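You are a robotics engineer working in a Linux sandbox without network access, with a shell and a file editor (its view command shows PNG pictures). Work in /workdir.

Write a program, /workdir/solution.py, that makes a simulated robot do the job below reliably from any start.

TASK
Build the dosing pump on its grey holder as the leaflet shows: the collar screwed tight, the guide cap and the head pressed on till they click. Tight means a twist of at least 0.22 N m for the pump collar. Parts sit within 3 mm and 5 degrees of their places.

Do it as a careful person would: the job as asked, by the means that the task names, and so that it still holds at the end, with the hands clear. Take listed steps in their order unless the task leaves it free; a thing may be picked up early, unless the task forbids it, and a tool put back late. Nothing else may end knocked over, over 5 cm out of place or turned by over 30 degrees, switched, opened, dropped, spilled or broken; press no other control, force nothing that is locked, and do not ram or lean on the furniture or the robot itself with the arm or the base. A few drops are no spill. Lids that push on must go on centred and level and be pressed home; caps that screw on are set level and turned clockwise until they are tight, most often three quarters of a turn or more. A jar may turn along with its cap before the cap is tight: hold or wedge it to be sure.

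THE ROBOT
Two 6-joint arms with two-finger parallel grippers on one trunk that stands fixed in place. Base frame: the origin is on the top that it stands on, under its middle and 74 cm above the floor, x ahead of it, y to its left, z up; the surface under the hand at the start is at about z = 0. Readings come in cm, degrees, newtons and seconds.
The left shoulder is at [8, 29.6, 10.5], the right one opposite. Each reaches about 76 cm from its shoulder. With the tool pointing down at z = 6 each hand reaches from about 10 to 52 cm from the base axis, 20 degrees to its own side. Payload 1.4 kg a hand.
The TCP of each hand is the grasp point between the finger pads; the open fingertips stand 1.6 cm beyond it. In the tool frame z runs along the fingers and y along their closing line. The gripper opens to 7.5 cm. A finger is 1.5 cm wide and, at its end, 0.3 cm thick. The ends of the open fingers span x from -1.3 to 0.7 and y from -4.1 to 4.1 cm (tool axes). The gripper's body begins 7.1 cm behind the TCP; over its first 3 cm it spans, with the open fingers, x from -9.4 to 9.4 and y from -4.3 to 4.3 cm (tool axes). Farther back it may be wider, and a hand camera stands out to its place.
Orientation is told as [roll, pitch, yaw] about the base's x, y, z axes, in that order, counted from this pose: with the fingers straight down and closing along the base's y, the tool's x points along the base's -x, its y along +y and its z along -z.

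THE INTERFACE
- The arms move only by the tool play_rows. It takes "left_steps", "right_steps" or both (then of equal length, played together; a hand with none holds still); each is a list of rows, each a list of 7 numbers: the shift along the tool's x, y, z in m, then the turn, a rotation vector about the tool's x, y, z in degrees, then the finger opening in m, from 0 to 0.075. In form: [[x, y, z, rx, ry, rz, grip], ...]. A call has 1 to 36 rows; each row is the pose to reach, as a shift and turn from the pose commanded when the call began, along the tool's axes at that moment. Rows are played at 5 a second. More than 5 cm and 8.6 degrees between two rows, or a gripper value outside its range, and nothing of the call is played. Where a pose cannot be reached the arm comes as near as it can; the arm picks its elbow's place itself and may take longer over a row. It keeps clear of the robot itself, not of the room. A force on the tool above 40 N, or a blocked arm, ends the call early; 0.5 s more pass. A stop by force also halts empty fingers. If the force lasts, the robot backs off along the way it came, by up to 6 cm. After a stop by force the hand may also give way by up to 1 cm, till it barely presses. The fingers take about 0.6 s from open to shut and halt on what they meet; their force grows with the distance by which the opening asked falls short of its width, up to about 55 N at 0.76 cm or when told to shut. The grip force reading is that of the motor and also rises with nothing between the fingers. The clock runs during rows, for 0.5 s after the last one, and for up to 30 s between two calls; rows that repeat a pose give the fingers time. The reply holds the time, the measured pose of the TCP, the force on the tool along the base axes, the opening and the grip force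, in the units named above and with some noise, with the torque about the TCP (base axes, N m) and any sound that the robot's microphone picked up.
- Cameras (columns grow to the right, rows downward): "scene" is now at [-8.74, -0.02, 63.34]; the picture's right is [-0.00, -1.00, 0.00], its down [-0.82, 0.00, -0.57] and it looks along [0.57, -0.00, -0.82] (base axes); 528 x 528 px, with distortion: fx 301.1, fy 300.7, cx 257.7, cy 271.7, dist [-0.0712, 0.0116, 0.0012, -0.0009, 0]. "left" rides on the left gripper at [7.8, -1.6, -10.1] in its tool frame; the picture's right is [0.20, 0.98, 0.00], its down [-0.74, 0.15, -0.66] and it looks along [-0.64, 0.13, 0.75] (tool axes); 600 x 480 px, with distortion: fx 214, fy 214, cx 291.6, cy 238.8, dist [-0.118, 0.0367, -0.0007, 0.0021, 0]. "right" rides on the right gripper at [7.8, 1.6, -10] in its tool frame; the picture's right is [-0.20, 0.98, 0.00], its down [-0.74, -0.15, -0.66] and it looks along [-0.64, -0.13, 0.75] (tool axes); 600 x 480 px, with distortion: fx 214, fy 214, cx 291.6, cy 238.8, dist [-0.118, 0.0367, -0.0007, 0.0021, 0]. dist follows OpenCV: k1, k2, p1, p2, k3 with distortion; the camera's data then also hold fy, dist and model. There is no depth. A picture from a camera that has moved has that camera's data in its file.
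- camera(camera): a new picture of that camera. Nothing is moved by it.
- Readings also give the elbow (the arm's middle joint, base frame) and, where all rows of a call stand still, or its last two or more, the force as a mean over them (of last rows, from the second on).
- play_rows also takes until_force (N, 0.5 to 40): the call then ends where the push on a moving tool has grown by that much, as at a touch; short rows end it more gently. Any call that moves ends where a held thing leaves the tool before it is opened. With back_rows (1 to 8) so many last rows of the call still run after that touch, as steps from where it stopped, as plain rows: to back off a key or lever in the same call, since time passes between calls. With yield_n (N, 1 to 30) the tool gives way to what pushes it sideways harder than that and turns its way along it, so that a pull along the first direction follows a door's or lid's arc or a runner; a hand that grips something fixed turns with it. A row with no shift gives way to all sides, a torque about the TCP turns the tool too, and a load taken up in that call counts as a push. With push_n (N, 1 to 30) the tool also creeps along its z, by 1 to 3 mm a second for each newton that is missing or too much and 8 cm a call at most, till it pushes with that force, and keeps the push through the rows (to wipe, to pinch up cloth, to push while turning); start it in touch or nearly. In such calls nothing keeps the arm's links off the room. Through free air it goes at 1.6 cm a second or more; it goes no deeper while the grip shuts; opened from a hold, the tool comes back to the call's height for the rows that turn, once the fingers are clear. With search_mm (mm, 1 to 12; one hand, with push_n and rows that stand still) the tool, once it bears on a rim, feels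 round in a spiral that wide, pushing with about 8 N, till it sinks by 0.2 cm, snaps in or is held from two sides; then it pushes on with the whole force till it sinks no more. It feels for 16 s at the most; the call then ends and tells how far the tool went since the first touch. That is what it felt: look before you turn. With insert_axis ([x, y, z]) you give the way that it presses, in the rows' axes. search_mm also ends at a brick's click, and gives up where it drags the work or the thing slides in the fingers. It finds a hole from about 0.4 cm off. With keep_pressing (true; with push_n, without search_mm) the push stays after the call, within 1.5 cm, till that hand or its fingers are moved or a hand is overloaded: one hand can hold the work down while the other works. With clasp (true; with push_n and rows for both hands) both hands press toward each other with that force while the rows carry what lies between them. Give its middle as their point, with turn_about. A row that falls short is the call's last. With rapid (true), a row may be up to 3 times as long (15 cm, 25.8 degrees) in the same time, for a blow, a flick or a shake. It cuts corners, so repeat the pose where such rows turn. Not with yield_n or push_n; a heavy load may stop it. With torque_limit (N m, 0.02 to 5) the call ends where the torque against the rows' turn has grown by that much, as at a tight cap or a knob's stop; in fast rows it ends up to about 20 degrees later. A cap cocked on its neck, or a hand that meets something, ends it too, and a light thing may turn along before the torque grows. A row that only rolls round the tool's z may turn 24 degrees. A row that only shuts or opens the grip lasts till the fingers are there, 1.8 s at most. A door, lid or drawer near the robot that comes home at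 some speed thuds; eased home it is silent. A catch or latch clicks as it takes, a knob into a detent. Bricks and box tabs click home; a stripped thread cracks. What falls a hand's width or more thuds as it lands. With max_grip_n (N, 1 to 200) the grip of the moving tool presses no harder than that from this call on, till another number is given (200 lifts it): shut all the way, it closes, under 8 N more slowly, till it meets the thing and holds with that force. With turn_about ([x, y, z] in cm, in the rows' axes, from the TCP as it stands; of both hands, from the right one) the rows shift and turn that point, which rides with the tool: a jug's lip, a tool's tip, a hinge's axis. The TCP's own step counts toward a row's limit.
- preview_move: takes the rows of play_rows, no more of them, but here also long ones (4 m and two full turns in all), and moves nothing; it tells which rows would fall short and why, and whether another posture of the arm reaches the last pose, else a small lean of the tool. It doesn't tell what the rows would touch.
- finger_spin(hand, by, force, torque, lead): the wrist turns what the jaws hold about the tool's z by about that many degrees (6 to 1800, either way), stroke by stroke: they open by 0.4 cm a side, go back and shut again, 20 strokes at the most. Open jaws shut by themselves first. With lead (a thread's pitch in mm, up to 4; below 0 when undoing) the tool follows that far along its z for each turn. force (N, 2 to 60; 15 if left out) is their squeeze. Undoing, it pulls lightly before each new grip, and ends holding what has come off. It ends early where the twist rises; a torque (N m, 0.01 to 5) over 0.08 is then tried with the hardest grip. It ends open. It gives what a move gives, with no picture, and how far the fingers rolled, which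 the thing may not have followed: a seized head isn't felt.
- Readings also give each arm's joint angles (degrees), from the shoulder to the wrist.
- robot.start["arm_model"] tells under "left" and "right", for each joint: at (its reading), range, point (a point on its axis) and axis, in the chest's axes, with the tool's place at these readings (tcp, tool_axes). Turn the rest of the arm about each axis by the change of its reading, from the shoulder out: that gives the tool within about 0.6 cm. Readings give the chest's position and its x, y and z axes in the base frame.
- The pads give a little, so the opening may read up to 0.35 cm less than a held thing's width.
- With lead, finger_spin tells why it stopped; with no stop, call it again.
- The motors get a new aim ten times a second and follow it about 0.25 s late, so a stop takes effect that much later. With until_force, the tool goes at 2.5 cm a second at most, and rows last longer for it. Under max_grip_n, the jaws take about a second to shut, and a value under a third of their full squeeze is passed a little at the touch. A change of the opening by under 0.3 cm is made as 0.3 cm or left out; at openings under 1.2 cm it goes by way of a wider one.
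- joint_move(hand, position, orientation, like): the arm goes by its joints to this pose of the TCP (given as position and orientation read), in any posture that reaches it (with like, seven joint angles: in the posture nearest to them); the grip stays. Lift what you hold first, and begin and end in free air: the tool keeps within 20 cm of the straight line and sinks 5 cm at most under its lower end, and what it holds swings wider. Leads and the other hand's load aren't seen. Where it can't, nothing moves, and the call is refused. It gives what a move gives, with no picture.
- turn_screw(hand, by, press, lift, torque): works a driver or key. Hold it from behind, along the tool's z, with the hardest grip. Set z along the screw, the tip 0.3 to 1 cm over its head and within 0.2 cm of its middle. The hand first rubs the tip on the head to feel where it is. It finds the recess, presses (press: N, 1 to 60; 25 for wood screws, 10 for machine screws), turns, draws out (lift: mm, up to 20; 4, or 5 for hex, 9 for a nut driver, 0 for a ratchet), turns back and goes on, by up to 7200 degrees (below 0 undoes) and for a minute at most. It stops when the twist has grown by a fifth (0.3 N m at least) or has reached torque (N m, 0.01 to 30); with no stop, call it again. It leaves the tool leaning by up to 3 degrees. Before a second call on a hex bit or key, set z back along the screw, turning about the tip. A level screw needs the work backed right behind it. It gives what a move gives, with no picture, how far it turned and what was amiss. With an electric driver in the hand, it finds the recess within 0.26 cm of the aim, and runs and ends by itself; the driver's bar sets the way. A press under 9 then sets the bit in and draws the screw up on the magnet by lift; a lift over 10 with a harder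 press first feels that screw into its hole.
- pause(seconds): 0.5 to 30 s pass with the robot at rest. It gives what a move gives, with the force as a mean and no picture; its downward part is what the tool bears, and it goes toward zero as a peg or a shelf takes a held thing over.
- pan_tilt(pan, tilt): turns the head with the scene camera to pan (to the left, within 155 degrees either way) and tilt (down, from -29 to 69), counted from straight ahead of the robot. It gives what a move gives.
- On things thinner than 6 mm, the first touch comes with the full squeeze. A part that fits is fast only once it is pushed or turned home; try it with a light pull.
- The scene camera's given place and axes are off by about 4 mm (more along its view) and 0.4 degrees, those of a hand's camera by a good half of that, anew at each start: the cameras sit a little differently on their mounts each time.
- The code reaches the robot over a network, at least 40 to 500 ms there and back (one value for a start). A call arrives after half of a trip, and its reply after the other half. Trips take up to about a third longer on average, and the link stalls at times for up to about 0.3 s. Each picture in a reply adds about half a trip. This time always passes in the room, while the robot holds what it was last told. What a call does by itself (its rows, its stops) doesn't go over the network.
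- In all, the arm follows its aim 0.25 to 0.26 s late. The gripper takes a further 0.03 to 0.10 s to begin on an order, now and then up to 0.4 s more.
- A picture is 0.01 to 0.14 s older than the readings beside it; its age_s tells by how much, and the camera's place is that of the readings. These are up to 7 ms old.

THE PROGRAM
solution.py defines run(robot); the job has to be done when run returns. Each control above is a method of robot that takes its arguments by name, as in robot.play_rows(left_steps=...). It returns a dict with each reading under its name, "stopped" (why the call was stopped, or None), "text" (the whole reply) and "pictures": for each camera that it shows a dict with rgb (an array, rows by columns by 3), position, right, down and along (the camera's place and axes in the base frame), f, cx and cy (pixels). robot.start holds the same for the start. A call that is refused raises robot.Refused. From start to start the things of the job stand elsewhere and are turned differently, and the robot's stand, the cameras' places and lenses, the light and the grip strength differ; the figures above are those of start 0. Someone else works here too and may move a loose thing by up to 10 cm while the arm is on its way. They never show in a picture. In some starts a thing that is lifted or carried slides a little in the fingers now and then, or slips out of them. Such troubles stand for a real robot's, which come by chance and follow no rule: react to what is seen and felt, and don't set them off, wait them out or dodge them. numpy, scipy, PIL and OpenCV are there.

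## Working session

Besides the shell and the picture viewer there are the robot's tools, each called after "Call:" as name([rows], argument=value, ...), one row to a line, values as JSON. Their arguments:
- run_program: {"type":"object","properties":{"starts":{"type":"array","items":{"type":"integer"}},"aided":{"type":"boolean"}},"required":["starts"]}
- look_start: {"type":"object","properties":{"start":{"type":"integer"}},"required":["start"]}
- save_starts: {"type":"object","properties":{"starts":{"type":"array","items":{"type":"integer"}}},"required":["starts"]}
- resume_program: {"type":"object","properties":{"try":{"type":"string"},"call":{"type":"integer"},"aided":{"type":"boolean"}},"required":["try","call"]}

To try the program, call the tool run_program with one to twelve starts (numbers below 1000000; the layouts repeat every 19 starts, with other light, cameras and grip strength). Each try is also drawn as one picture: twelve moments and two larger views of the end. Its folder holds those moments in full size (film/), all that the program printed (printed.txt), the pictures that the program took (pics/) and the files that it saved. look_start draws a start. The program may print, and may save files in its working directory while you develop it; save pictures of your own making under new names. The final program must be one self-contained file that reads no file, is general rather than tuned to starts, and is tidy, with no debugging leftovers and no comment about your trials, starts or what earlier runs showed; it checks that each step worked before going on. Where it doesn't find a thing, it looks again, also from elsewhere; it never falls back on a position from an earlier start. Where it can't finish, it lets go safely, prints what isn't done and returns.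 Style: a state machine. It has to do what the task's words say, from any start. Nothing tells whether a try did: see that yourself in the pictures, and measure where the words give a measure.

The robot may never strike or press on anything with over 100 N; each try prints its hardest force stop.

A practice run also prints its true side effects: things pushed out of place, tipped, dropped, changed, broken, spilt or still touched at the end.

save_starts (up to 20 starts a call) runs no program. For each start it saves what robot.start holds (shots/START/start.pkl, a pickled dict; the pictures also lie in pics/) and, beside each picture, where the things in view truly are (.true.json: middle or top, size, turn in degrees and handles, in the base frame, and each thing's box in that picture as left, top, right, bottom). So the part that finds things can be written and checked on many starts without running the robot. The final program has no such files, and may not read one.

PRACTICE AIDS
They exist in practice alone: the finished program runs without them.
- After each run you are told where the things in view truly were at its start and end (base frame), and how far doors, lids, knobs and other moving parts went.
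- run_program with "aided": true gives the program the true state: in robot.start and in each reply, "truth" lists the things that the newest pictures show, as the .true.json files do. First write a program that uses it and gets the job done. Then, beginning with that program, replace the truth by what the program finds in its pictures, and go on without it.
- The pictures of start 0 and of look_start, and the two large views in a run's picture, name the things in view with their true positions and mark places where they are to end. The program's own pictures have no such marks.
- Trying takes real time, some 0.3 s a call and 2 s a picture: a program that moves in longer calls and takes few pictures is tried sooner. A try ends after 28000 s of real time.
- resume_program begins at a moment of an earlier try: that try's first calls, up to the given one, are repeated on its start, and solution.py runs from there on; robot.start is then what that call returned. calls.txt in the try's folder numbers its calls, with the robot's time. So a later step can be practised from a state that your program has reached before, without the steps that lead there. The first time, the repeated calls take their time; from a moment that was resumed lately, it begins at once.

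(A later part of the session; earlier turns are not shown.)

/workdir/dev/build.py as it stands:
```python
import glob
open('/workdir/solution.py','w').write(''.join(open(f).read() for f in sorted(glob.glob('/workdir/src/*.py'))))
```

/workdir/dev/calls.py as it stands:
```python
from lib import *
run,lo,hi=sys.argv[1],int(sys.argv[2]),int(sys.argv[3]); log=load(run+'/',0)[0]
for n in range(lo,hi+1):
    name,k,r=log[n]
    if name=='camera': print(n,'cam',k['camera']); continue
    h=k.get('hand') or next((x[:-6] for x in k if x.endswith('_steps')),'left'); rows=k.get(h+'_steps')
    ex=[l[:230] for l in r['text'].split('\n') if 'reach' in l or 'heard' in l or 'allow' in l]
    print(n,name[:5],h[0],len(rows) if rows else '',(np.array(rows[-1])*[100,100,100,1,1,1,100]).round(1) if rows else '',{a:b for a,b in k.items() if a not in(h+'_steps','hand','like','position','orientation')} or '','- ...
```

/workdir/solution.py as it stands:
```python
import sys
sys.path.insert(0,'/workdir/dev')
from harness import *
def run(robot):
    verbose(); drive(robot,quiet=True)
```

```bash
cd /workdir && cat src/c_sight.py
```

```text
# ---------------------------------------------------------------- pictures

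PAINTS = ("wood", "grey", "black", "white", "pale", "steel", "red", "blue", "hand")
NOTHING = -1
SWELL = {"spring": 2.0}


def ramp(x, low, high):
    return np.clip((x - low) / (high - low), 0.0, 1.0)


def blur(image, pixels):
    return cv2.GaussianBlur(np.asarray(image, np.float32), (0, 0), pixels)


def ripple_of(colour):
    light = colour.mean(-1)
    return blur(np.abs(light - blur(light, 1.5)), 1.2)


def sample(image, uv):
    uv = np.asarray(uv, np.float32)
    flat = uv.reshape(-1, 2)
    width = 1024
    padded = np.resize(flat, (-(-len(flat) // width) * width, 2)).reshape(-1, width, 2)
    got = cv2.remap(image, padded, None, cv2.INTER_LINEAR, borderMode=cv2.BORDER_REPLICATE)
    return got.reshape((-1,) + image.shape[2:])[:len(flat)].reshape(uv.shape[:-1] + image.shape[2:])


def paint_match(paint, colour):
    """How well colours (1, 1, 1 is the table's) fit a paint, from 0 to 1."""
    r, g, b = colour[..., 0], colour[..., 1], colour[..., 2]
    light = (r + g + b) / 3
    warm, rosy = (r - b) / (light + 0.05), (r - g) / (light + 0.05)
    if paint == "red":
        return ramp(rosy, 0.6, 1.1) * ramp((g - b) / (light + 0.05), 0.3, 0.15)
    if paint == "blue":
        return ramp(-warm, 0.35, 0.7)
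    if paint == "wood":
        return ramp(warm, 0.25, 0.55) * ramp((g - b) / (light + 0.05), 0.06, 0.16)
    plain = ramp(np.abs(warm), 0.5, 0.25)
    if paint == "black":
        return ramp(light, 0.6, 0.35) * ramp(np.abs(r - b), 0.25, 0.12)
    if paint in ("grey", "hand"):
        return plain * ramp(light, 1.35, 1.1)
    if paint == "white":
        return plain * ramp(light, 0.5, 0.8)
    return ramp(np.ptp(colour, axis=-1) / (light + 0.05), 0.9, 0.45)


class View:
    """One picture with its lens, its colours scaled by the table's, and its camera's pose."""

    def __init__(self, picture, table_points):
        self.f = np.array([picture["f"], picture.get("fy", picture["f"])])
        self.centre = np.array([picture["cx"], picture["cy"]])
        self.dist = np.array(picture.get("dist", np.zeros(5)), float)
        axes = np.column_stack([picture["right"], picture["down"], picture["along"]])
        self.stated = self.pose = Pose(picture["position"], squared_up(axes))
        rgb = cv2.GaussianBlur(np.asarray(picture["rgb"], np.float32), (0, 0), 0.6)
        self.size = np.array(rgb.shape[1::-1])
        self.hidden = np.zeros(rgb.shape[:2], np.float32)
        self.colour = rgb / self._table_colour(rgb, table_points)
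        self.ripple = ripple_of(self.colour)

    def _table_colour(self, rgb, table_points):
        uv = self.project(table_points)
        seen = sample(rgb, uv[self.shows(uv)]) if self.shows(uv).sum() > 30 else rgb[::8, ::8].reshape(-1, 3)
        light = seen.mean(1)
        plain = seen[(np.ptp(seen, axis=1) < 0.25 * light) & (light > 0.6 * np.percentile(light, 75))]
        return np.median(plain if len(plain) else seen, axis=0).astype(np.float32)

    def project(self, points):
        c = self.pose.to_local(points)
        x, y = np.moveaxis(c[..., :2] / np.maximum(c[..., 2:], 1e-3), -1, 0)
        r2 = np.minimum(x * x + y * y, 9.0)
        k1, k2, p1, p2, k3 = self.dist
        gain = 1 + r2 * (k1 + r2 * (k2 + r2 * k3))
        u = x * gain + 2 * p1 * x * y + p2 * (r2 + 2 * x * x)
        v = y * gain + p1 * (r2 + 2 * y * y) + 2 * p2 * x * y
        return np.where(c[..., 2:] > 0.5, np.stack([u, v], -1) * self.f + self.centre, -1e4)

    def rays(self, uv):
        lens = np.array([[self.f[0], 0, self.centre[0]], [0, self.f[1], self.centre[1]], [0, 0, 1]])
        xy = cv2.undistortPointsIter(np.asarray(uv, float).reshape(-1, 1, 2), lens, self.dist, None, None,
                                     (cv2.TERM_CRITERIA_COUNT, 20, 0)).reshape(-1, 2)
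        return unit(np.c_[xy, np.ones(len(xy))]) @ self.pose.R.T

    def hide(self, body):
        self.hidden[silhouette(self, body.clouds, 2)] = 1

    def shows(self, uv, margin=3):
        inside = ((uv >= margin) & (uv < self.size - 1 - margin)).all(-1)
        return inside & (sample(self.hidden, uv) < 0.5)


class Body:
    traced = True

    def __init__(self, name, pose, solids=None):
        self.name, self.pose, self.solids = name, pose, solids or SHAPES[name]

    @property
    def clouds(self):
        return [self.pose.to_world(surface_points([solid])) for solid in self.solids]


class Fingers(Body):
    """The fingers that ride with a hand camera; they only hide things."""

    name, traced = "fingers", False

    def __init__(self, view, mount, opening):
        self.view, self.offset, self.solids = view, mount.inverse(), finger_solids(opening) + [GRIPPER]

    @property
    def pose(self):
        return self.view.pose * self.offset


def cast(bodies, eye, rays):
    """For each ray the distance, body index, paint index and face of what it meets first."""
    far = np.full(len(rays), np.inf)
    who, paint, face = (np.full(len(rays), NOTHING) for _ in range(3))
    for i, body in enumerate(bodies):
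        for j, solid in enumerate(body.solids):
            frame = body.pose * solid.frame
            t, side = solid.cast(frame.to_local(eye), rays @ frame.R)
            nearer = t < far
            far[nearer], who[nearer], paint[nearer] = t[nearer], i, PAINTS.index(solid.paint)
            face[nearer] = 100 * j + side[nearer]
    return far, who, paint, face


class Outline:
    """The visible contour points of bodies in a view, with the paints on their two sides."""

    def __init__(self, view, bodies, spacing=3.0):
        eye = view.pose.p
        points, tangents, owner, solid_of = [], [], [], []
        for i, body in enumerate(bodies):
            for j, solid in enumerate(body.solids if body.traced else ()):
                frame = body.pose * solid.frame
                step = spacing * np.linalg.norm(frame.p - eye) / view.f[0]
                p, t = solid.edges(frame.to_local(eye), step)
                points.append(frame.to_world(p))
                tangents.append(t @ frame.R.T)
                owner.append(np.full(len(p), i))
                solid_of.append(np.full(len(p), j))
        self.points, self.owner, self.solid = np.vstack(points), np.concatenate(owner), np.concatenate(solid_of)
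        tangents = np.vstack(tangents)
        self.uv = view.project(self.points)
        along = unit(view.project(self.points + 0.01 * tangents) - self.uv)
        self.normal = np.c_[along[:, 1], -along[:, 0]]
        self.across = unit(np.cross(tangents, self.points - eye))
        flip = ((view.project(self.points + 0.01 * self.across) - self.uv) * self.normal).sum(1) < 0
        self.across[flip] *= -1
        self.keep(view.shows(self.uv))
        self._sort_sides(view, bodies)

    def keep(self, mask):
        for name, value in vars(self).items():
            setattr(self, name, value[mask])

    def of(self, owner):
        self.keep(self.owner == owner)
        return self

    def _sort_sides(self, view, bodies):
        """Drop hidden points and mere creases; turn the normals to point away from the owner."""
        eye = view.pose.p
        reach = np.linalg.norm(self.points - eye, axis=1)

        def beside(pixels):
            return cast(bodies, eye, unit(self.points - eye + self.across * (pixels * reach / view.f[0])[:, None]))

        a, b = beside(-0.01), beside(0.01)
        gap_a, gap_b = np.minimum(a[0] - reach, 99), np.minimum(b[0] - reach, 99)
        own_a = (a[1] == self.owner) & (np.abs(gap_a) < 0.35)
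        own_b = (b[1] == self.owner) & (np.abs(gap_b) < 0.35)
        swap = own_b & ~(own_a & (a[3] // 100 == self.solid))
        self.normal[swap] *= -1
        self.across[swap] *= -1
        self.inner, self.outer = np.where(swap, b[2], a[2]), np.where(swap, a[2], b[2])
        solid_inside = np.where(swap, b[3], a[3]) // 100
        gap_outside = np.where(swap, gap_a, gap_b)
        contour = (gap_outside > 0.6) | ((self.inner != self.outer) & (gap_outside > -0.35))
        clear = (beside(-1.5)[2] == self.inner) & (beside(1.5)[2] == self.outer)
        self.keep((own_a | own_b) & (solid_inside == self.solid) & contour & clear & (self.inner != PAINTS.index("pale")))

    def plausibility(self, inside, outside):
        """How well colours on the two sides of candidate edges (points by candidates) fit the paints."""
        score = np.ones(inside.shape[:2], np.float32)
        brighter = inside.mean(-1) - outside.mean(-1)
        for inner, outer in set(zip(self.inner, self.outer)):
            rows = (self.inner == inner) & (self.outer == outer)
            paint, behind = PAINTS[inner], PAINTS[outer] if outer != NOTHING else None
            s = paint_match(paint, inside[rows])
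            if behind is not None:
                s = s * paint_match(behind, outside[rows])
            if paint == behind:
                s = s * 0.6 * ramp(brighter[rows], 0.0, 0.05)
            elif paint in ("wood", "red", "blue"):
                s = s * (1 - paint_match(paint, outside[rows]))
            elif paint in ("black", "hand"):
                s = s * ramp(-brighter[rows], 0.0, 0.1)
            elif paint == "grey" and behind is None:
                s = s * 0.6 * ramp(-brighter[rows], 0.0, 0.1)
            elif paint == "white":
                s = s * (0.25 + 0.75 * ramp(brighter[rows], 0.0, 0.05))
            score[rows] = s
        return score

    def measure(self, view, span):
        """Offset along each normal to the likeliest edge within span pixels, and its weight."""
        offsets = np.arange(-span - 2.5, span + 2.6, 0.5)
        line = self.uv[:, None] + offsets[:, None] * self.normal[:, None]
        side = self.normal[:, None, ::-1] * [1, -1]
        colour = sum(sample(view.colour, line + k * side) for k in (-1, 0, 1)) / 3
        slope = np.linalg.norm(colour[:, 5:-3] - colour[:, 3:-5], axis=-1)
        left, mid, right = slope[:, :-2], slope[:, 1:-1], slope[:, 2:]
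        places = offsets[5:-5]
        score = self.plausibility(colour[:, 1:-9], colour[:, 9:-1]) * mid / (mid + 0.08)
        score *= (mid >= left) & (mid > right) & (mid > 0.025)
        clear = sample(view.hidden, line[:, 5:-5]) < 0.5
        sharp = ramp(mid, 0.05, 0.13) * clear * (score > 0)
        outermost = np.cumprod(1 - 0.8 * np.c_[sharp[:, 1:], 0 * sharp[:, 0]][:, ::-1], axis=1)[:, ::-1]
        score *= np.where(self.inner[:, None] == PAINTS.index("steel"), sharp * outermost, clear)
        best = (score * np.exp(-0.5 * (places / (span + 0.5)) ** 2)).argmax(1)
        rows = np.arange(len(best))
        l, m, r = left[rows, best], mid[rows, best], right[rows, best]
        return places[best] + 0.25 * (l - r) / np.minimum(l - 2 * m + r, -1e-6), score[rows, best]

    def roughening(self, view, uv):
        """How much rougher the picture is inside than outside of places on a steel outline (points by places)."""
        inside, outside = (sample(view.ripple, uv + pixels * self.normal[:, None]) for pixels in (-2.5, 4))
        return (inside - outside) / (inside + outside + 0.006) * (self.inner[:, None] == PAINTS.index("steel"))

    def best_shift(self, view, span):
        """The shift in the picture, up to span pixels, at which the whole outline fits best."""
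        best = np.zeros(2)
        for reach, step in ((span, 2.0), (2.0, 1.0)) if len(self.uv) else ():
            ticks = np.arange(-reach, reach + 0.1, step)
            shifts = best + np.array(list(itertools.product(ticks, ticks)))
            uv = self.uv[:, None] + shifts
            inside = sample(view.colour, uv - 2 * self.normal[:, None])
            outside = sample(view.colour, uv + 2 * self.normal[:, None])
            contrast = np.linalg.norm(inside - outside, axis=-1)
            score = (self.plausibility(inside, outside) * contrast / (contrast + 0.2) + 2 * self.roughening(view, uv)).mean(0)
            best = shifts[(score * (1 - 0.1 * (shifts ** 2).sum(1) / span ** 2)).argmax()]
        return best


class Prior:
    """A belief about a pose, alone or relative to another item's, with its spread in given axes.

    The spread of the shift is that of the pivot, a point in the item's own frame.
    """

    def __init__(self, item, pose, shift, twist, axes=None, parent=None, pivot=(0, 0, 0)):
        self.item, self.pose, self.parent, self.pivot = item, pose, parent, Pose(pivot)
        self.axes = np.eye(3) if axes is None else axes
        self.weights = 1 / np.r_[np.broadcast_to(shift, 3), np.radians(np.broadcast_to(twist, 3))]

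    def rows(self, slot):
        base = self.parent.pose if self.parent else Pose()
        weigh = self.weights[:, None] * np.kron(np.eye(2), (base.R @ self.axes).T)
        jacobian, now = np.zeros((6, 6 * len(slot))), self.item.pose * self.pivot
        for item, sign in ((self.item, 1), (self.parent, -1)):
            if item in slot:
                carry = np.eye(6)
                carry[:3, 3:] = np.cross(np.eye(3), now.p - item.pose.p).T
                jacobian[:, slot[item]] = sign * weigh @ carry
        return jacobian, weigh @ now.step_to(base * self.pose * self.pivot)


def without_swell(rows, root, pixels):
    """Weighted equations of an outline that, as a whole, may look some pixels too wide or too narrow."""
    total = root @ root + 1e-9
    rows = (rows - (1 - 1 / np.sqrt(1 + pixels ** 2 * total)) * (root ** 2 @ rows) / total) * root[:, None]
    return rows[:, :-1], rows[:, -1]


def fit(views, bodies, priors, spans=(6, 4, 2.5, 2), shifts=None):
    """Move the views and bodies that have priors until the outlines lie on the pictures' edges.

    shifts gives first guesses, as pixels for (view, body). Returns for each (view, body) the
    share of its outline that was found and how many points that outline has.
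    """
    items = list(dict.fromkeys(prior.item for prior in priors))
    slot = {item: slice(6 * i, 6 * i + 6) for i, item in enumerate(items)}
    support = dict.fromkeys(itertools.product(views, bodies), (0.0, 0))
    for span in ((0,) if shifts else ()) + tuple(spans):
        marks = []
        for view in views:
            o = Outline(view, bodies)
            if not len(o.uv):
                continue
            if span:
                offset, weight = o.measure(view, span)
            else:
                guess = np.array([shifts.get((view, bodies[i]), (np.nan, np.nan)) for i in o.owner])
                offset, weight = np.nan_to_num((guess * o.normal).sum(1)), np.isfinite(guess[:, 0]) * 0.2
            local = np.zeros_like(o.points)
            for i, body in enumerate(bodies):
                local[o.owner == i] = body.pose.to_local(o.points[o.owner == i])
            marks.append((view, o, local, o.uv + offset[:, None] * o.normal, weight))
        for _ in range(4):
            blocks = [prior.rows(slot) for prior in priors]
            for view, o, local, goal, weight in marks:
                for i, body in enumerate(bodies):
                    mine = o.owner == i
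                    if not mine.any():
                        support[view, body] = (0.0, 0)
                        continue
                    points = body.pose.to_world(local[mine])
                    uv = view.project(points)
                    miss = ((goal[mine] - uv) * o.normal[mine]).sum(1)
                    moved = view.project(points[:, None] + 1e-3 * np.eye(3)) - uv[:, None]
                    pull = (moved * o.normal[mine, None]).sum(-1) * 1e3
                    jacobian = np.zeros((len(points), 6 * len(items)))
                    for item, sign in ((body, 1), (view, -1)):
                        if item in slot:
                            jacobian[:, slot[item]] = sign * np.c_[pull, np.cross(points - item.pose.p, pull)]
                    scale = 0.3 * span if span else 50.0
                    root = np.sqrt(weight[mine] / (1 + (miss / scale) ** 2)) / 0.8
                    blocks.append(without_swell(np.c_[jacobian, miss], root, SWELL.get(body.name, 0.3)))
                    support[view, body] = (np.mean((np.abs(miss) < 1.0) & (weight[mine] > 0.12)), int(mine.sum()))
            jacobian, miss = np.vstack([b[0] for b in blocks]), np.concatenate([b[1] for b in blocks])
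            step = np.linalg.solve(jacobian.T @ jacobian, jacobian.T @ miss)
            for item in items:
                item.pose = item.pose.stepped(step[slot[item]])
    return support
```

```bash
cd /workdir && cat src/d_find.py; cd dev; python rep.py 031_start39; python rep.py 031_start22 head; grep -n "^==" ../runs/031_start41/out.txt | sed -n 55,75p
```

```text
# ---------------------------------------------------------------- finding things

# A paint's colour on a wall and on a top, where the table's is 1, 1, 1.
LOOKS = np.array([{
    "wood": ((0.65, 0.42, 0.3), (1.05, 0.68, 0.42)), "grey": ((0.6, 0.62, 0.66), (0.8, 0.83, 0.88)),
    "black": ((0.3, 0.3, 0.3), (0.3, 0.3, 0.3)), "white": ((1.05, 1.05, 1.05), (1.42, 1.42, 1.42)),
    "pale": ((1.22, 1.22, 1.22), (1.4, 1.4, 1.4)), "steel": ((0.78, 0.78, 0.78), (0.95, 0.95, 0.95)),
    "red": ((0.95, 0.22, 0.25), (1.3, 0.33, 0.37)), "blue": ((0.25, 0.55, 0.88), (0.45, 0.82, 1.27)),
    "hand": ((0.3, 0.3, 0.3), (0.3, 0.3, 0.3))}[paint] for paint in PAINTS])
COLOURED, PLAIN = ("collar", "cap", "head", "cage"), ("piston", "barrel", "gasket", "spring", "ball")
SURE, LIKELY, FAINT = 0.72, 0.48, 0.3
BENCH_LOW, BENCH_HIGH = np.array([2.0, -42.0]), np.array([58.0, 42.0])
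SPOTS = np.stack(np.meshgrid(*map(np.arange, BENCH_LOW, BENCH_HIGH, (0.4, 0.4)), [0.0], indexing="ij"), -1)[:, :, 0]
LEAFLET = [Hull("white", [(x, y, z) for x, z in ((0, 0), (11.5, 27), (15, 0)) for y in (-21, 21)])]


def surface_points(solids):
    return np.vstack([solid.frame.to_world(solid.corners) for solid in solids])


def silhouette(view, clouds, margin):
    """A mask of the convex outlines of some clouds of points, grown by margin pixels."""
    mask = np.zeros(view.size[::-1], np.uint8)
    for cloud in clouds:
        uv = view.project(cloud)
        uv = uv[uv[:, 0] > -9e3].astype(np.int32)
        if len(uv):
            cv2.fillConvexPoly(mask, cv2.convexHull(uv), 1)
    return cv2.dilate(mask, cv2.getStructuringElement(cv2.MORPH_ELLIPSE, (2 * margin + 1,) * 2)) > 0


def on_table(view, uv, height=0.0):
    """The points at some height that pixels show; far off for those that look upwards."""
    rays = view.rays(uv)
    return view.pose.p + rays * ((height - view.pose.p[2]) / np.minimum(rays[:, 2], -1e-3))[:, None]


def within_bench(points, margin=0.0):
    return ((points[..., :2] > BENCH_LOW - margin) & (points[..., :2] < BENCH_HIGH + margin)).all(-1)


def find_leaflet(view):
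    """The leaflet, by its foot: a long line beyond which the picture turns bright. None if there is none."""
    light = view.colour.mean(-1)

    def brightening(pose, across):
        x, y = np.meshgrid([0.7, -0.6, -1.2, -1.8], across)
        seen = sample(light, view.project(pose.to_world(np.stack([x, y, 0 * x], -1))))
        return seen[:, 0] - seen[:, 1:].max(1)

    lines = [Pose((x, 0, 0), about_z(yaw)) for x in np.arange(40, 64, 0.4) for yaw in range(-12, 13)]
    steps = [np.percentile(brightening(line, np.arange(-18, 18.1, 1.0)), 30) for line in lines]
    line, step = lines[np.argmax(steps)], max(steps)
    if step < 0.03:
        return None
    across = np.arange(-40, 40.1, 0.5)
    middle = across[np.convolve(ramp(brightening(line, across), 0, step) - 0.5, np.ones(85), "same").argmax()]
    return Body("leaflet", line * Pose((-0.8, middle, 0)), LEAFLET)


def features(ratio, steel=0.0):
    """How a picture, scaled by its ground, departs from it: in colour and in fine ripple."""
    return np.dstack([blur(ratio, 0.7) - 1, 7 * np.maximum(ripple_of(ratio) + steel - 0.012, 0)]).astype(np.float32)


class Template:
    """A shape drawn into a small box of a view."""

    def __init__(self, view, body, low, high):
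        grid = np.stack(np.meshgrid(*map(np.arange, low, high)), -1)
        rays = view.rays(grid)
        far, _, self.paint, _ = (a.reshape(grid.shape[:2]) for a in cast([body], view.pose.p, rays))
        points = rays.reshape(grid.shape[:2] + (3,)) * np.minimum(far, 1e3)[..., None]
        down, right = (np.diff(points, axis=axis, prepend=0, append=0) for axis in (0, 1))
        steps = [np.where(np.linalg.norm(a, axis=-1, keepdims=True) < np.linalg.norm(b, axis=-1, keepdims=True), a, b)
                 for a, b in ((down[:-1], down[1:]), (right[:, :-1], right[:, 1:]))]
        top = np.abs(unit(np.cross(*steps))[..., 2:])
        self.colour = LOOKS[self.paint, 0] * (1 - top) + LOOKS[self.paint, 1] * top
        self.window = cv2.dilate((self.paint != NOTHING).astype(np.float32), np.ones((3, 3)), iterations=4)

    def features(self, ground):
        ratio = np.where(self.paint[..., None] == NOTHING, 1.0, self.colour / ground)
        return features(blur(ratio, 0.8), 0.06 * blur(self.paint == PAINTS.index("steel"), 1.0))


class Sighting(NamedTuple):
    score: float
    body: Body


class Foreground:
    """What a view shows in front of the table, the boards and the leaflet, where no clouds of points hide it."""

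    PAD = 200

    def __init__(self, view, clouds, boards, sheets):
        self.view, colour = view, view.colour
        self.open = ~silhouette(view, clouds, 3)
        coarse = np.stack(np.meshgrid(*[np.arange(1.5, size, 4) for size in view.size]), -1)
        near = within_bench(on_table(view, coarse), 12.0).reshape(coarse.shape[:2])
        self.open &= cv2.resize(near.astype(np.uint8), tuple(view.size), interpolation=cv2.INTER_NEAREST) > 0
        light = colour.mean(-1)
        plain = (np.ptp(colour, axis=-1) < 0.25 * light) & (light > 0.5)
        self.bare = ~silhouette(view, boards + sheets, 3)
        inner = np.ones((7, 7), bool)
        board = ndimage.binary_erosion(silhouette(view, boards, 0), inner[2:, 2:])
        sheet = ndimage.binary_erosion(silhouette(view, sheets, 0), inner)
        sheet &= ndimage.binary_erosion(plain & (light > 0.75), inner[4:, 4:])
        self.grounds, self.features = [], np.zeros(colour.shape[:2] + (4,), np.float32)
        for area, typical in ((self.bare, plain), (board, paint_match("wood", colour) > 0.5), (sheet, plain)):
            usual = area & typical & self.open
            if usual.sum() > 100:
                self.features[area] = features(self._over_ground(usual))[area]
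                self.grounds.append((area, np.median(colour[usual], axis=0)))

    def _over_ground(self, usual):
        """The picture divided by the smooth colour of some of its pixels, odd ones left out."""
        colour, weight = self.view.colour, usual
        mean = np.r_[np.median(colour[usual], axis=0), 1.0].astype(np.float32)
        for tolerance in (0.2, 0.1, 0.1):
            small = cv2.resize(np.dstack([colour, np.ones_like(usual)]) * weight[..., None], None, fx=0.25, fy=0.25,
                               interpolation=cv2.INTER_AREA)
            small = cv2.resize(blur(small, 2.5) + 0.02 * blur(small, 8.0) + 1e-4 * mean, tuple(self.view.size))
            ratio = colour / small[..., :3] * small[..., 3:]
            weight = usual & (np.abs(ratio.mean(-1) - 1) < tolerance)
        return ratio

    def close(self, body):
        """Leave out a body that has been recognised."""
        self.open &= ~silhouette(self.view, body.clouds, 1)

    def tiles(self, paint, size):
        """Middles of the squares of the picture in which something of a paint may be."""
        colour = self.view.colour
        fitting = paint_match(paint, colour) > 0.7 if paint in ("red", "blue", "wood") else np.ptp(colour, axis=-1) < 0.3
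        rows, columns = np.nonzero(fitting & self.open & (np.linalg.norm(self.features, axis=-1) > 0.17))
        squares, counts = np.unique(np.c_[columns, rows] // size, axis=0, return_counts=True)
        return squares[counts > 5] * size + size // 2

    def _padded(self, image):
        return cv2.copyMakeBorder(image, *[self.PAD] * 4, cv2.BORDER_CONSTANT)

    def _box(self, corner, shape):
        return tuple(slice(first + self.PAD, first + self.PAD + size) for first, size in zip(corner[::-1], shape))

    def _scores(self, template, corner, span, layers):
        """How well the template fits, from 0 to 1, at each shift up to span pixels."""
        box = self._box(corner - span, np.add(template.window.shape, 2 * span))
        sums = np.zeros((4, 2 * span + 1, 2 * span + 1))
        for weight, seen, ground in layers:
            if weight[box].any():
                expected = template.features(ground)
                sums += [cv2.matchTemplate(image, kernel, cv2.TM_CCORR) for image, kernel in (
                    (seen[box], expected), ((seen[box] ** 2).sum(-1), template.window),
                    (weight[box], (expected ** 2).sum(-1)), (weight[box], np.float32(template.paint != NOTHING)))]
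        shared, there, wanted, shown = np.maximum(sums, 1e-3)
        likeness = shared / np.sqrt((there + 0.002 * template.window.sum()) * wanted)
        return likeness * ramp(shared / wanted, 0.1, 0.5) * ramp(shown / (template.paint != NOTHING).sum(), 0.15, 0.75) ** 0.5

    def likeness(self, name, stance, spots, span=22):
        """How much the picture looks like a shape with its middle over each spot, and how much of that it shows."""
        view, layers = self.view, []
        for area, ground in self.grounds:
            weight = np.float32(area & self.open)
            layers.append([self._padded(weight), self._padded(self.features * weight[..., None]), ground])
        points = stance.to_world(surface_points(SHAPES[name]))
        lift, scores = UP * (points[:, 2].max() / 2), self._padded(np.zeros(self.open.shape, np.float32))
        for pixel in self.tiles(SHAPES[name][0].paint, 2 * span):
            spot = on_table(view, pixel, lift[2])[0] - lift
            uv = view.project(points + spot)
            low, high = np.floor(uv.min(0)).astype(int) - 4, np.ceil(uv.max(0)).astype(int) + 5
            if within_bench(spot, 12.0) and (high - low).max() < 170:
                template = Template(view, Body(name, stance.shifted(spot)), low, high)
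                scores[self._box(pixel - span, (2 * span + 1,) * 2)] = self._scores(template, low, span, layers)
        uv = view.project(spots + lift)
        shown = sample(blur(self.open, 2.0), uv) * view.shows(uv)
        return sample(scores, uv + self.PAD) * shown, shown

    def contours(self, name, spots):
        """The same by edges alone, for an upright round shape whose colour says little."""
        view, body = self.view, Body(name, Pose())
        dy, dx = np.gradient(blur(np.log(view.colour.mean(-1) + 0.02), 0.6))
        grain = blur(np.dstack([dy * dy - dx * dx, -2 * dx * dy]) / (dx * dx + dy * dy + 0.008 ** 2)[..., None], 0.8)
        grain = np.float32(np.dstack([grain, np.ones_like(dx)]) * self.open[..., None])
        away = (spots - view.pose.p) * [1, 1, 0]
        bands = np.round(4 * np.log(np.maximum(np.linalg.norm(away, axis=-1), 5))) * view.shows(view.project(spots + 5 * UP))
        score, shown = np.zeros((2,) + bands.shape)
        for band in np.unique(bands[bands > 0]):
            eye, here = np.array([-np.exp(band / 4), 0, view.pose.p[2]]), bands == band
            points, tangents = map(np.vstack, zip(*[solid.edges(eye, 0.9) for solid in body.solids]))
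            aside = 0.03 * unit(np.cross(tangents, points - eye))
            depths = [cast([body], eye, unit(points + side - eye))[0] for side in (aside, -aside)]
            near, far = np.sort(depths, axis=0) - np.linalg.norm(points - eye, axis=1)
            rim, ahead = (np.abs(near) < 0.4) & (far > 1), unit(away[here])
            axes = np.stack([ahead, np.cross(UP, ahead), 0 * ahead + UP], 1)
            points = spots[here, None] + points[rim] @ axes
            uv = view.project(points)
            u, v = np.moveaxis(unit(view.project(points + 0.05 * tangents[rim] @ axes) - uv), -1, 0)
            seen = sample(grain, uv) * view.shows(uv)[..., None]
            score[here] = 1.35 * (seen[..., 0] * (u * u - v * v) + seen[..., 1] * 2 * u * v).mean(1)
            shown[here] = seen[..., 2].mean(1)
        return score, shown

    def close_strangers(self):
        """Leave out the coloured things that are left, and tell their centres, radii and heights."""
        view, things = self.view, []
        colour, eye = view.colour, view.pose.p
        vivid = self.open & self.bare & (np.ptp(colour, axis=-1) > 0.6 * colour.mean(-1) + 0.1)
        self.open &= ~ndimage.binary_dilation(vivid, iterations=4)
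        for hue in range(3):
            labels, count = ndimage.label(ndimage.binary_closing(vivid & (colour.argmax(-1) == hue), iterations=2))
            for label in np.flatnonzero(np.bincount(labels.ravel())[1:] > 20) + 1:
                spots = on_table(view, np.argwhere(labels == label)[:, ::-1]) - eye
                ranges, angles = np.hypot(*spots.T[:2]), np.arctan2(spots[:, 1], spots[:, 0])
                radius = np.ptp(angles) * ranges.min() / 2 + 0.2
                centre = eye + about_z(np.degrees(angles.min() + angles.max()) / 2)[:, 0] * (ranges.min() + radius)
                height = eye[2] * (1 - (ranges.min() + radius) / ranges.max())
                if radius < 6 and within_bench(centre, 4.0):
                    things.append((centre, radius + 0.6, 1.3 * height + 1.0))
        return things


def uppermost(view, axis):
    """What a view down the barrel shows last put into it, by the colours along some circles."""
    def circles(height, radii, image=view.colour):
        angle = np.linspace(0, 2 * np.pi, 72, endpoint=False)
        around = np.reshape(radii, (-1, 1, 1)) * np.c_[np.cos(angle), np.sin(angle), 0 * angle]
        return sample(image, view.project(axis + height * UP + around))

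    def red_share(colour):
        return np.mean(colour[..., 0] - colour[..., 1] > 0.15 * colour.mean(-1))

    rim = circles(MOUTH, 1.69)
    white, cage = np.median(rim), red_share(circles(4.6, (0.55, 0.65, 0.75))) > 0.45
    across = circles(7.6, np.arange(0.85, 1.56, 0.05)).mean(-1) / white
    valleys = np.maximum(np.minimum.accumulate(across), np.minimum.accumulate(across[::-1])[::-1])
    coils = np.median((across - valleys).max(0)) > 0.12
    crossed = np.percentile(circles(MOUTH, (1.69, 1.8, 2.0), view.ripple), 85) > 0.08 * white
    if red_share(rim) > 0.15 or coils and (crossed or not cage):
        return "blocked"
    if cage:
        return "spring" if coils else "cage"
    return "ball" if np.median(circles(3.5, 0.55)) < 0.6 * white else "nothing"


def radius_of(name):
    return np.linalg.norm(surface_points(SHAPES[name][:1])[:, :2], axis=1).max()


def height_of(name):
    return surface_points(SHAPES[name])[:, 2].max()


def stances(name):
    """The ways in which a shape may stand, as poses with its middle over the origin."""
    return [Pose((0, 0, 0), about_z(yaw)) for yaw in range(0, 360, 15 if name == "head" else 360)]


def locate(grounds, name, spots, free):
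    """The free spot at which the views agree best that a shape is."""
    best = Sighting(0.0, None)
    for stance in stances(name):
        by_edges = name == "barrel"
        scores, shown = np.swapaxes([ground.contours(name, spots) if by_edges else ground.likeness(name, stance, spots)
                                     for ground in grounds], 0, 1)
        nearby, shown = ndimage.maximum_filter([scores, shown], (1, 1, 3, 3)).sum(1)
        merit = (0.9 * nearby + 0.1 * scores.sum(0)) / np.maximum(shown, min(len(grounds), 2)) * free
        at = np.unravel_index(merit.argmax(), merit.shape)
        if merit[at] > best.score:
            best = Sighting(merit[at], Body(name, stance.shifted(spots[at])))
    return best
031_start39
   0 gask 92 o0.62 4x 84/91>66/68 d0.06 z8.14 t0.5 T1/8.1 a2   l-62/17|0.07 -0.05 7.99 0.8 0.79 0 z 8.0, 8.4
  59 barr 82 o3.5 10x 82/80>79/67 d0.08 z1.88 t0.8 T2/1.8 a1   l-0/22|-0.02 0.11 1.9 0.9 0.88 0 z 1.8, 10.2
 115 ball 60 o1.49 4x 47/31>41/31 d0.06 z9.87 t1.3 T3/9.9 a0   l-45/22
 146 cage 00 o2.85 6x 55/65>39/37 d0.01 z9.56 t0.2 T1/9.5 a0   l-0/22
 182 spri 55 o2.57 6x 69/37>73/54 d0.08 z8.79 t0.3 T1/8.8 a0   r-0/22
 219 pist 86 o1.3 5x 73/84>74/31 d0.07 z8.06 t0.4 T1/7.9 a1   l-0/22|0.01 0.01 7.93 0.4 0.95 0 z 7.8, 15.4
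 252 coll 87 o5.58 7x 56/44>71/62 d0.04 z7.75 t0.3 T0/7.7 a3  twist 0.44 free 0.08 r-1/27|0.02 -0.03 7.77 0.7 0.94 0 z 7.7, 9.8|0.03 -0.02 6.92 0.7 0.94 0 z 6.9, 9.0
 347 cap 83 o4.09 8x 89/46>79/45 d0.02 z9.33 t0.3 T0/9.3 a1 -10.0  r46/22| snap']
|-0.05 0.01 9.36 0.2 0.81 0 z 9.3, 11.3
 397 head 87 o3.84 8x 71/73>68/72 d0.13 z14.10 t0.2 T1/13.9 a1 -22.0  r-1/22|r-61/27| snap', 'sto|[459 joint_move] None ['stops so far: 1, the hardest at 40 N']|[460 play_rows] None ['stops so far: 1, the hardest at 40 N']|[463 play_rows] None ['stops so far: 1, the hardest at 40 N']
 466  a0   [467 play_rows] None ['stops so far: 1, the hardest at 40 N']|[468 play_rows] None ['stops so far: 1, the hardest at 40 N']
031_start22
 414 head 51 o3.84 7x 83/60>68/62 d0.16 z13.80 t0.4 T1/13.8 a4 -22.0  r-1/22|r46/22|r-76/22|[460 play_rows] stopped in row 6 (right hand): the held thing left the|head: it has slipped out|r-46/22
227:== 247 t=413.5 cpu=98 carry_piston
228:== 249 t=421.1 cpu=99 align_piston
236:== 260 t=430.0 cpu=103 insert_piston
241:== 266 t=436.3 cpu=105 let_go_piston
244:== 268 t=441.5 cpu=105 check_piston
246:== 270 t=441.5 cpu=106 done_piston
247:== 270 t=441.5 cpu=106 find_collar
249:== 273 t=450.4 cpu=108 approach_collar
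251:== 274 t=456.6 cpu=109 pick_collar
261:== 283 t=468.1 cpu=110 carry_collar
263:== 284 t=472.4 cpu=111 recover_collar
265:== 285 t=473.8 cpu=111 carry_collar
267:== 286 t=475.1 cpu=111 recover_collar
269:== 287 t=476.5 cpu=111 carry_collar
271:== 288 t=477.8 cpu=111 recover_collar
273:== 289 t=479.2 cpu=111 carry_collar
275:== 290 t=480.5 cpu=111 recover_collar
277:== 291 t=481.9 cpu=111 carry_collar
279:== 292 t=483.2 cpu=111 recover_collar
281:== 293 t=484.6 cpu=111 carry_collar
283:== 294 t=486.1 cpu=111 recover_collar
```

```bash
cd /workdir/dev && python build.py && cp ../solution.py /workdir/dev/solution_v1.py; sed -n 247,266p ../runs/031_start41/out.txt | cut -c1-200; python calls.py 031_start41 280 286 | cut -c1-300; echo; grep -n "== 4[0-9][0-9]" ../runs/031_start39/out.txt | cut -c1-100; python calls.py 031_start39 450 460 | cut -c1-330
```

```text
== 270 t=441.5 cpu=106 find_collar
  scan 1 cap(25,-16) head(40,-24) coll(42,7)
== 273 t=450.4 cpu=108 approach_collar
  grasp left [-33.1  22.    7.5   0.    0. ] radial -34
== 274 t=456.6 cpu=109 pick_collar
  part [41.64  6.93  0.  ] sup 0.91 toolerr [ 0.01 -0.04  4.5 ] true [42.1, 6.9, 1.1] tilt 0 z [0.0, 2.1]
     slide err [-0.16  0.02 -0.05]
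  part [41.59  6.96  0.  ] sup 0.95 toolerr [-0.08  0.03  1.95] true [42.1, 6.9, 1.1] tilt 0 z [0.0, 2.1]
     slide err [-0.11  0.03 -0.17]
  part [41.57  7.    0.  ] sup 0.91 toolerr [-0.12  0.03  0.51] true [42.1, 6.9, 1.1] tilt 0 z [0.0, 2.1]
     slide err [-0.06 -0.02  0.02]
  part [41.57  7.01  0.  ] sup 0.80 toolerr [-0.06 -0.02  0.03] true [42.1, 6.9, 1.1] tilt 0 z [0.0, 2.1]
  grip (0, 25) 5.6 21.2
     slide err [-0.14  0.12 -0.28]
== 283 t=468.1 cpu=110 carry_collar
collar: the right hand cannot reach [ 16. -18.  23.]
== 284 t=472.4 cpu=111 recover_collar
     slide err [-0.06  0.09 -0.16]
== 285 t=473.8 cpu=111 carry_collar
collar: the right hand cannot reach [ 16. -18.  23.]
280 play_ l 4 [0.2 0.1 0.6 0.3 0.1 0.9 7.5]  -> [41.7, 6.84, 2.42] [-1.8, -22.1, -31.2] q [32.3 26.1 95.8 35.9 88.6  1. ] o 7.49 F [0.3, -0.8, 2.0]  left joints allow a turn about the tool's z of: [120.0, -120.0]
281 cam left
282 play_ l 2 [0. 0. 0. 0. 0. 0. 0.] {'max_grip_n': 25} -> [41.68, 6.84, 2.39] [-1.8, -22.1, -31.3] q [32.3 26.1 95.9 35.9 88.6  1. ] o 5.6 F [0.7, 1.3, 4.6]  left joints allow a turn about the tool's z of: [120.0, -120.0]
283 play_ l 7 [-2.9 -0.2 -6.4  0.1 -2.5 -0.4  0. ]  -> [41.51, 6.98, 6.63] [-1.9, -21.8, -31.2] q [32.2 23.6 89.5 45.  88.5  0.9] o 5.6 F [-0.5, 0.9, -1.8]  left joints allow a turn about the tool's z of: [120.0, -120.0]
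284 play_ l 16 [  1.  -17.4 -14.2  10.6   2.8  23.2   0. ]  -> [27.62, -4.68, 20.77] [-2.4, -21.9, -56.5] q [57.1 24.3 55.9 77.9 87.9  0.6] o 5.6 F [2.7, -4.2, 2.0]  left joints allow a turn about the tool's z of: [120.0, -120.0]
285 play_ l 4 [-0.4  0.1  0.9 -0.1  0.9 -0.3  0. ]  -> [27.56, -4.59, 20.72] [-2.4, -21.4, -56.5] q [57.1 24.6 55.4 78.6 87.9  0.6] o 5.6 F [-3.7, 3.9, -4.6]  left joints allow a turn about the tool's z of: [120.0, -120.0]
286 play_ l 3 [-0.9  0.4 -1.3 -0.3 -4.  -0.5  0. ]  -> [27.84, -4.56, 20.83] [-2.4, -21.9, -56.0] q [56.8 24.5 55.3 78.3 87.8  0.7] o 5.6 F [-0.3, -0.9, -1.8]  left joints allow a turn about the tool's z of: [120.0, -120.0]

367:== 400 t=826.5 cpu=142 approach_head
369:== 401 t=842.0 cpu=151 pick_head
379:== 410 t=858.8 cpu=155 carry_head
380:== 410 t=858.8 cpu=155 put_down_head
384:== 414 t=879.1 cpu=164 find_head
386:== 416 t=885.6 cpu=166 approach_head
388:== 417 t=892.3 cpu=167 pick_head
398:== 426 t=906.3 cpu=168 carry_head
399:== 428 t=918.0 cpu=169 align_head
408:== 441 t=934.3 cpu=177 insert_head
415:== 450 t=949.6 cpu=183 press_head
430:== 462 t=971.3 cpu=185 let_go_head
435:== 464 t=977.7 cpu=185 check_head
437:== 466 t=977.7 cpu=186 done_head
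438:== 466 t=977.7 cpu=186 finish_
450 cam left
451 play_ r 2 [0. 0. 0. 0. 0. 0. 0.] {'max_grip_n': 200} -> [33.28, -1.62, 17.2] [3.3, -24.9, 76.8] q [ 42.5  18.4  72.7  69.8  73.5 -32.2] o 3.81 F [-2.6, -2.4, 5.8]  right joints allow a turn about the tool's z of: [160.0, -80.0]
452 play_ r 5 [ 0.1  0.1 -0.9 -0.6  2.   0.4  0. ]  -> [33.32, -1.63, 17.3] [4.1, -23.6, 76.5] q [ 42.5  20.1  69.9  72.4  73.6 -32.3] o 3.81 F [-3.1, -2.3, 1.5]  right joints allow a turn about the tool's z of: [160.0, -80.0]
453 play_ r 5 [ 0.7  0.2  0.   0.6  0.5 -0.1  0. ]  -> [33.24, -1.76, 17.23] [3.7, -23.7, 76.6] q [ 42.6  19.4  71.   71.6  73.8 -32.3] o 3.81 F [3.0, 0.8, 7.4]  right joints allow a turn about the tool's z of: [160.0, -80.0]
454 play_ r 5 [ 0.5  0.2  1.3 -2.7  3.   1.   0. ]  -> [33.27, -1.7, 16.87] [4.4, -22.9, 76.4] q [ 42.6  20.5  70.2  72.4  73.8 -32.3] o 3.81 F [-2.5, -2.1, 7.3]  right joints allow a turn about the tool's z of: [160.0, -80.0]
455 play_ r 7 [ 0.8  0.2  0.5  0.3  0.2 -0.1  0. ]  -> [33.21, -1.74, 16.77] [3.7, -23.6, 76.7] q [ 42.6  19.2  72.4  70.6  73.8 -32.3] o 3.81 F [2.3, 0.2, 12.8]  right joints allow a turn about the tool's z of: [160.0, -80.0]
456 play_ r 6 [ 1.1 -0.3  1.4 -2.3  4.4  1.7  0. ]  -> [33.39, -1.77, 16.66] [4.4, -22.7, 76.3] q [ 42.4  20.6  70.5  72.2  73.9 -32.4] o 3.81 F [-2.2, -1.7, 16.1]  right joints allow a turn about the tool's z of: [160.0, -80.0]
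457 play_ r 7 [ 0.5  0.3  0.   0.9 -0.7  0.3  0. ]  -> [33.36, -1.84, 16.56] [3.5, -23.9, 76.4] q [ 42.4  18.8  73.5  69.6  73.9 -32.2] o 3.81 F [0.4, -0.3, 18.4]  right joints allow a turn about the tool's z of: [160.0, -80.0]
458 play_ r 7 [ 0.8 -0.1  1.4 -2.4  4.5  0.8  0. ]  -> [33.32, -1.63, 16.36] [5.0, -23.0, 76.0] q [ 42.4  20.6  71.3  71.4  73.3 -32.1] o 3.81 F [-0.4, -1.3, 2.5] stopped in row 6 (right hand): the force on the tool passed its limit at 40 N (the readings are from after the stop); the commanded pose is now the measured one right 
459 joint r    -> [33.3, -1.61, 16.41] [5.0, -23.1, 76.0] q [ 42.4  20.5  71.3  71.4  73.2 -32.1] o 3.81 F [0.7, -0.3, 0.5] 
460 play_ r 4 [ 0.1 -0.2 -0.3  2.1 -1.4 -0.7  0. ]  -> [33.25, -1.73, 16.35] [4.2, -24.1, 76.2] q [ 42.3  18.8  73.8  69.2  73.3 -32.1] o 3.81 F [3.1, 1.4, 3.1]  right joints allow a turn about the tool's z of: [160.0, -80.0]
```

```bash
cd /workdir/dev && awk '/== 414 /{f=1} f' ../runs/031_start22/out.txt | cut -c1-220 | head -90
```

```text
== 414 t=686.3 cpu=147 done_cap
== 414 t=686.3 cpu=147 find_head
  scan 1 head(41,-24)
== 417 t=697.0 cpu=149 approach_head
  grasp right [10.42 22.    6.16  0.    0.  ] radial 11
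== 418 t=707.0 cpu=154 pick_head
  part [ 40.23 -23.61  -0.  ] sup 0.56 toolerr [0.39 0.27 4.08] true [38.2, -23.2, 1.5] tilt 0 z [0.0, 2.9] yaw 173.0
     slide err [-0.03  0.06  0.1 ]
  part [ 40.43 -23.58  -0.  ] sup 0.51 toolerr [-0.21  0.11  2.26] true [38.2, -23.2, 1.5] tilt 0 z [0.0, 2.9] yaw 173.0
     slide err [-0.02 -0.02 -0.18]
  part [ 40.45 -23.56  -0.  ] sup 0.51 toolerr [-0.04  0.06  0.56] true [38.2, -23.2, 1.5] tilt 0 z [0.0, 2.9] yaw 173.0
     slide err [ 0.09  0.02 -0.04]
  part [ 40.41 -23.56  -0.  ] sup 0.57 toolerr [ 0.13  0.03 -0.06] true [38.2, -23.2, 1.5] tilt 0 z [0.0, 2.9] yaw 173.0
  grip (0, 40) 3.84 32.6
     slide err [ 0.03 -0.03 -0.12]
== 427 t=717.7 cpu=156 carry_head
== 427 t=717.7 cpu=156 put_down_head
     slide err [-0.3   0.24  1.08]
  grip (6.16,) 6.14 0.1
     anchor right
     slide err [-0.05  0.07  0.11]
== 432 t=734.7 cpu=161 find_head
  scan 1 head(30,-19)
== 434 t=738.8 cpu=163 approach_head
  grasp right [68.88 22.    6.16  0.    0.  ] radial 23
== 435 t=751.1 cpu=169 pick_head
  part [ 30.25 -19.59  -0.  ] sup 0.95 toolerr [0.54 0.04 4.53] true [29.9, -16.8, 1.5] tilt 0 z [0.0, 2.9] yaw 98.0
     slide err [-0.02  0.06  0.01]
  part [ 30.25 -19.59  -0.01] sup 0.94 toolerr [0.03 0.05 2.04] true [29.9, -16.8, 1.5] tilt 0 z [0.0, 2.9] yaw 98.0
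     slide err [-0.01 -0.08 -0.11]
  part [ 30.25 -19.6   -0.01] sup 0.89 toolerr [-0.01 -0.05  0.62] true [29.9, -16.8, 1.5] tilt 0 z [0.0, 2.9] yaw 98.0
     slide err [-0.03  0.07 -0.01]
  part [ 30.25 -19.61  -0.01] sup 0.93 toolerr [ 0.02  0.07 -0.05] true [29.9, -16.8, 1.5] tilt 0 z [0.0, 2.9] yaw 98.0
  grip (0, 40) 3.84 33.0
     slide err [-0.05  0.02 -0.19]
== 444 t=762.5 cpu=171 carry_head
== 444 t=762.5 cpu=171 put_down_head
     slide err [-0.24 -0.12  0.09]
  grip (6.16,) 6.14 0.0
     slide err [0.02 0.03 0.11]
== 448 t=776.9 cpu=177 find_head
  scan 1 head(30,-19)
== 450 t=781.8 cpu=179 approach_head
  grasp right [-50.41  22.     6.16   0.     0.  ] radial 26
== 451 t=787.6 cpu=180 pick_head
  part [ 29.67 -19.42   0.  ] sup 0.94 toolerr [0.26 0.36 4.41] true [28.7, -17.0, 1.5] tilt 0 z [0.0, 2.9] yaw 113.0
     slide err [0.03 0.04 0.07]
  part [ 29.72 -19.43   0.  ] sup 0.91 toolerr [0.01 0.16 2.1 ] true [28.7, -17.0, 1.5] tilt 0 z [0.0, 2.9] yaw 113.0
     slide err [ 0.06 -0.01  0.02]
  part [ 29.72 -19.43   0.  ] sup 0.84 toolerr [ 0.09 -0.02  0.73] true [28.7, -17.0, 1.5] tilt 0 z [0.0, 2.9] yaw 113.0
     slide err [0.04 0.09 0.04]
  part [ 29.71 -19.43   0.  ] sup 0.81 toolerr [ 0.12 -0.02  0.02] true [28.7, -17.0, 1.5] tilt 0 z [0.0, 2.9] yaw 113.0
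  grip (0, 40) 3.84 32.6
   [460 play_rows] stopped in row 6 (right hand): the held thing left the tool; the commanded pose is now the measured one ['stopped in row 6 (right hand): the held thing left the tool; the commanded pose is now the meas
     anchor right
     slide err [ 0.   -0.03 -0.05]
== 461 t=799.8 cpu=181 carry_head
head: it has slipped out
== 461 t=799.8 cpu=181 recover_head
  grip (6.16,) 6.21 0.1
     slide err [ 0.04 -0.   -0.17]
== 463 t=802.9 cpu=181 find_head
  scan 1 head(30,-20)
== 465 t=806.6 cpu=183 approach_head
  grasp right [-21.91  22.     6.16   0.     0.  ] radial 24
== 466 t=813.3 cpu=185 pick_head
  part [ 30.11 -19.79  -0.  ] sup 0.92 toolerr [0.84 0.32 4.57] true [29.2, -17.3, 1.5] tilt 0 z [0.0, 2.9] yaw 113.0
     slide err [ 0.06 -0.02  0.02]
  part [ 30.1  -19.81  -0.  ] sup 0.92 toolerr [ 0.1  -0.    2.04] true [29.2, -17.3, 1.5] tilt 0 z [0.0, 2.9] yaw 113.0
     slide err [0.01 0.05 0.06]
  part [ 30.09 -19.81  -0.  ] sup 0.88 toolerr [0.04 0.06 0.73] true [29.2, -17.3, 1.5] tilt 0 z [0.0, 2.9] yaw 113.0
     slide err [ 0.05 -0.02  0.01]
  part [ 30.08 -19.81  -0.  ] sup 0.87 toolerr [0.05 0.06 0.01] true [29.2, -17.3, 1.5] tilt 0 z [0.0, 2.9] yaw 113.0
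  grip (0, 40) 3.87 37.1
     slide err [-0.03 -0.07  0.04]
== 475 t=824.0 cpu=187 carry_head
== 475 t=824.0 cpu=187 put_down_head
     slide err [-0.12 -0.13  0.05]
  grip (6.16,) 6.18 0.0
     slide err [0.09 0.   0.04]
== 479 t=837.1 cpu=190 find_head
  scan 1 head(30,-19)
== 481 t=841.0 cpu=192 approach_head
  grasp right [24.23 22.    6.16  0.    0.  ] radial 24
== 482 t=845.8 cpu=192 pick_head
  part [ 29.88 -19.69  -0.01] sup 0.96 toolerr [0.49 0.47 4.78] true [27.5, -19.8, 1.5] tilt 0 z [0.0, 2.9] yaw -171.0
     slide err [ 0.08 -0.01  0.23]
  part [ 29.88 -19.68  -0.02] sup 0.92 toolerr [0.06 0.13 2.22] true [27.5, -19.8, 1.5] tilt 0 z [0.0, 2.9] yaw -171.0
     slide err [-0.08  0.05 -0.03]
  part [ 29.88 -19.66  -0.03] sup 0.85 toolerr [-0.02  0.08  0.66] true [27.5, -19.8, 1.5] tilt 0 z [0.0, 2.9] yaw -171.0
```

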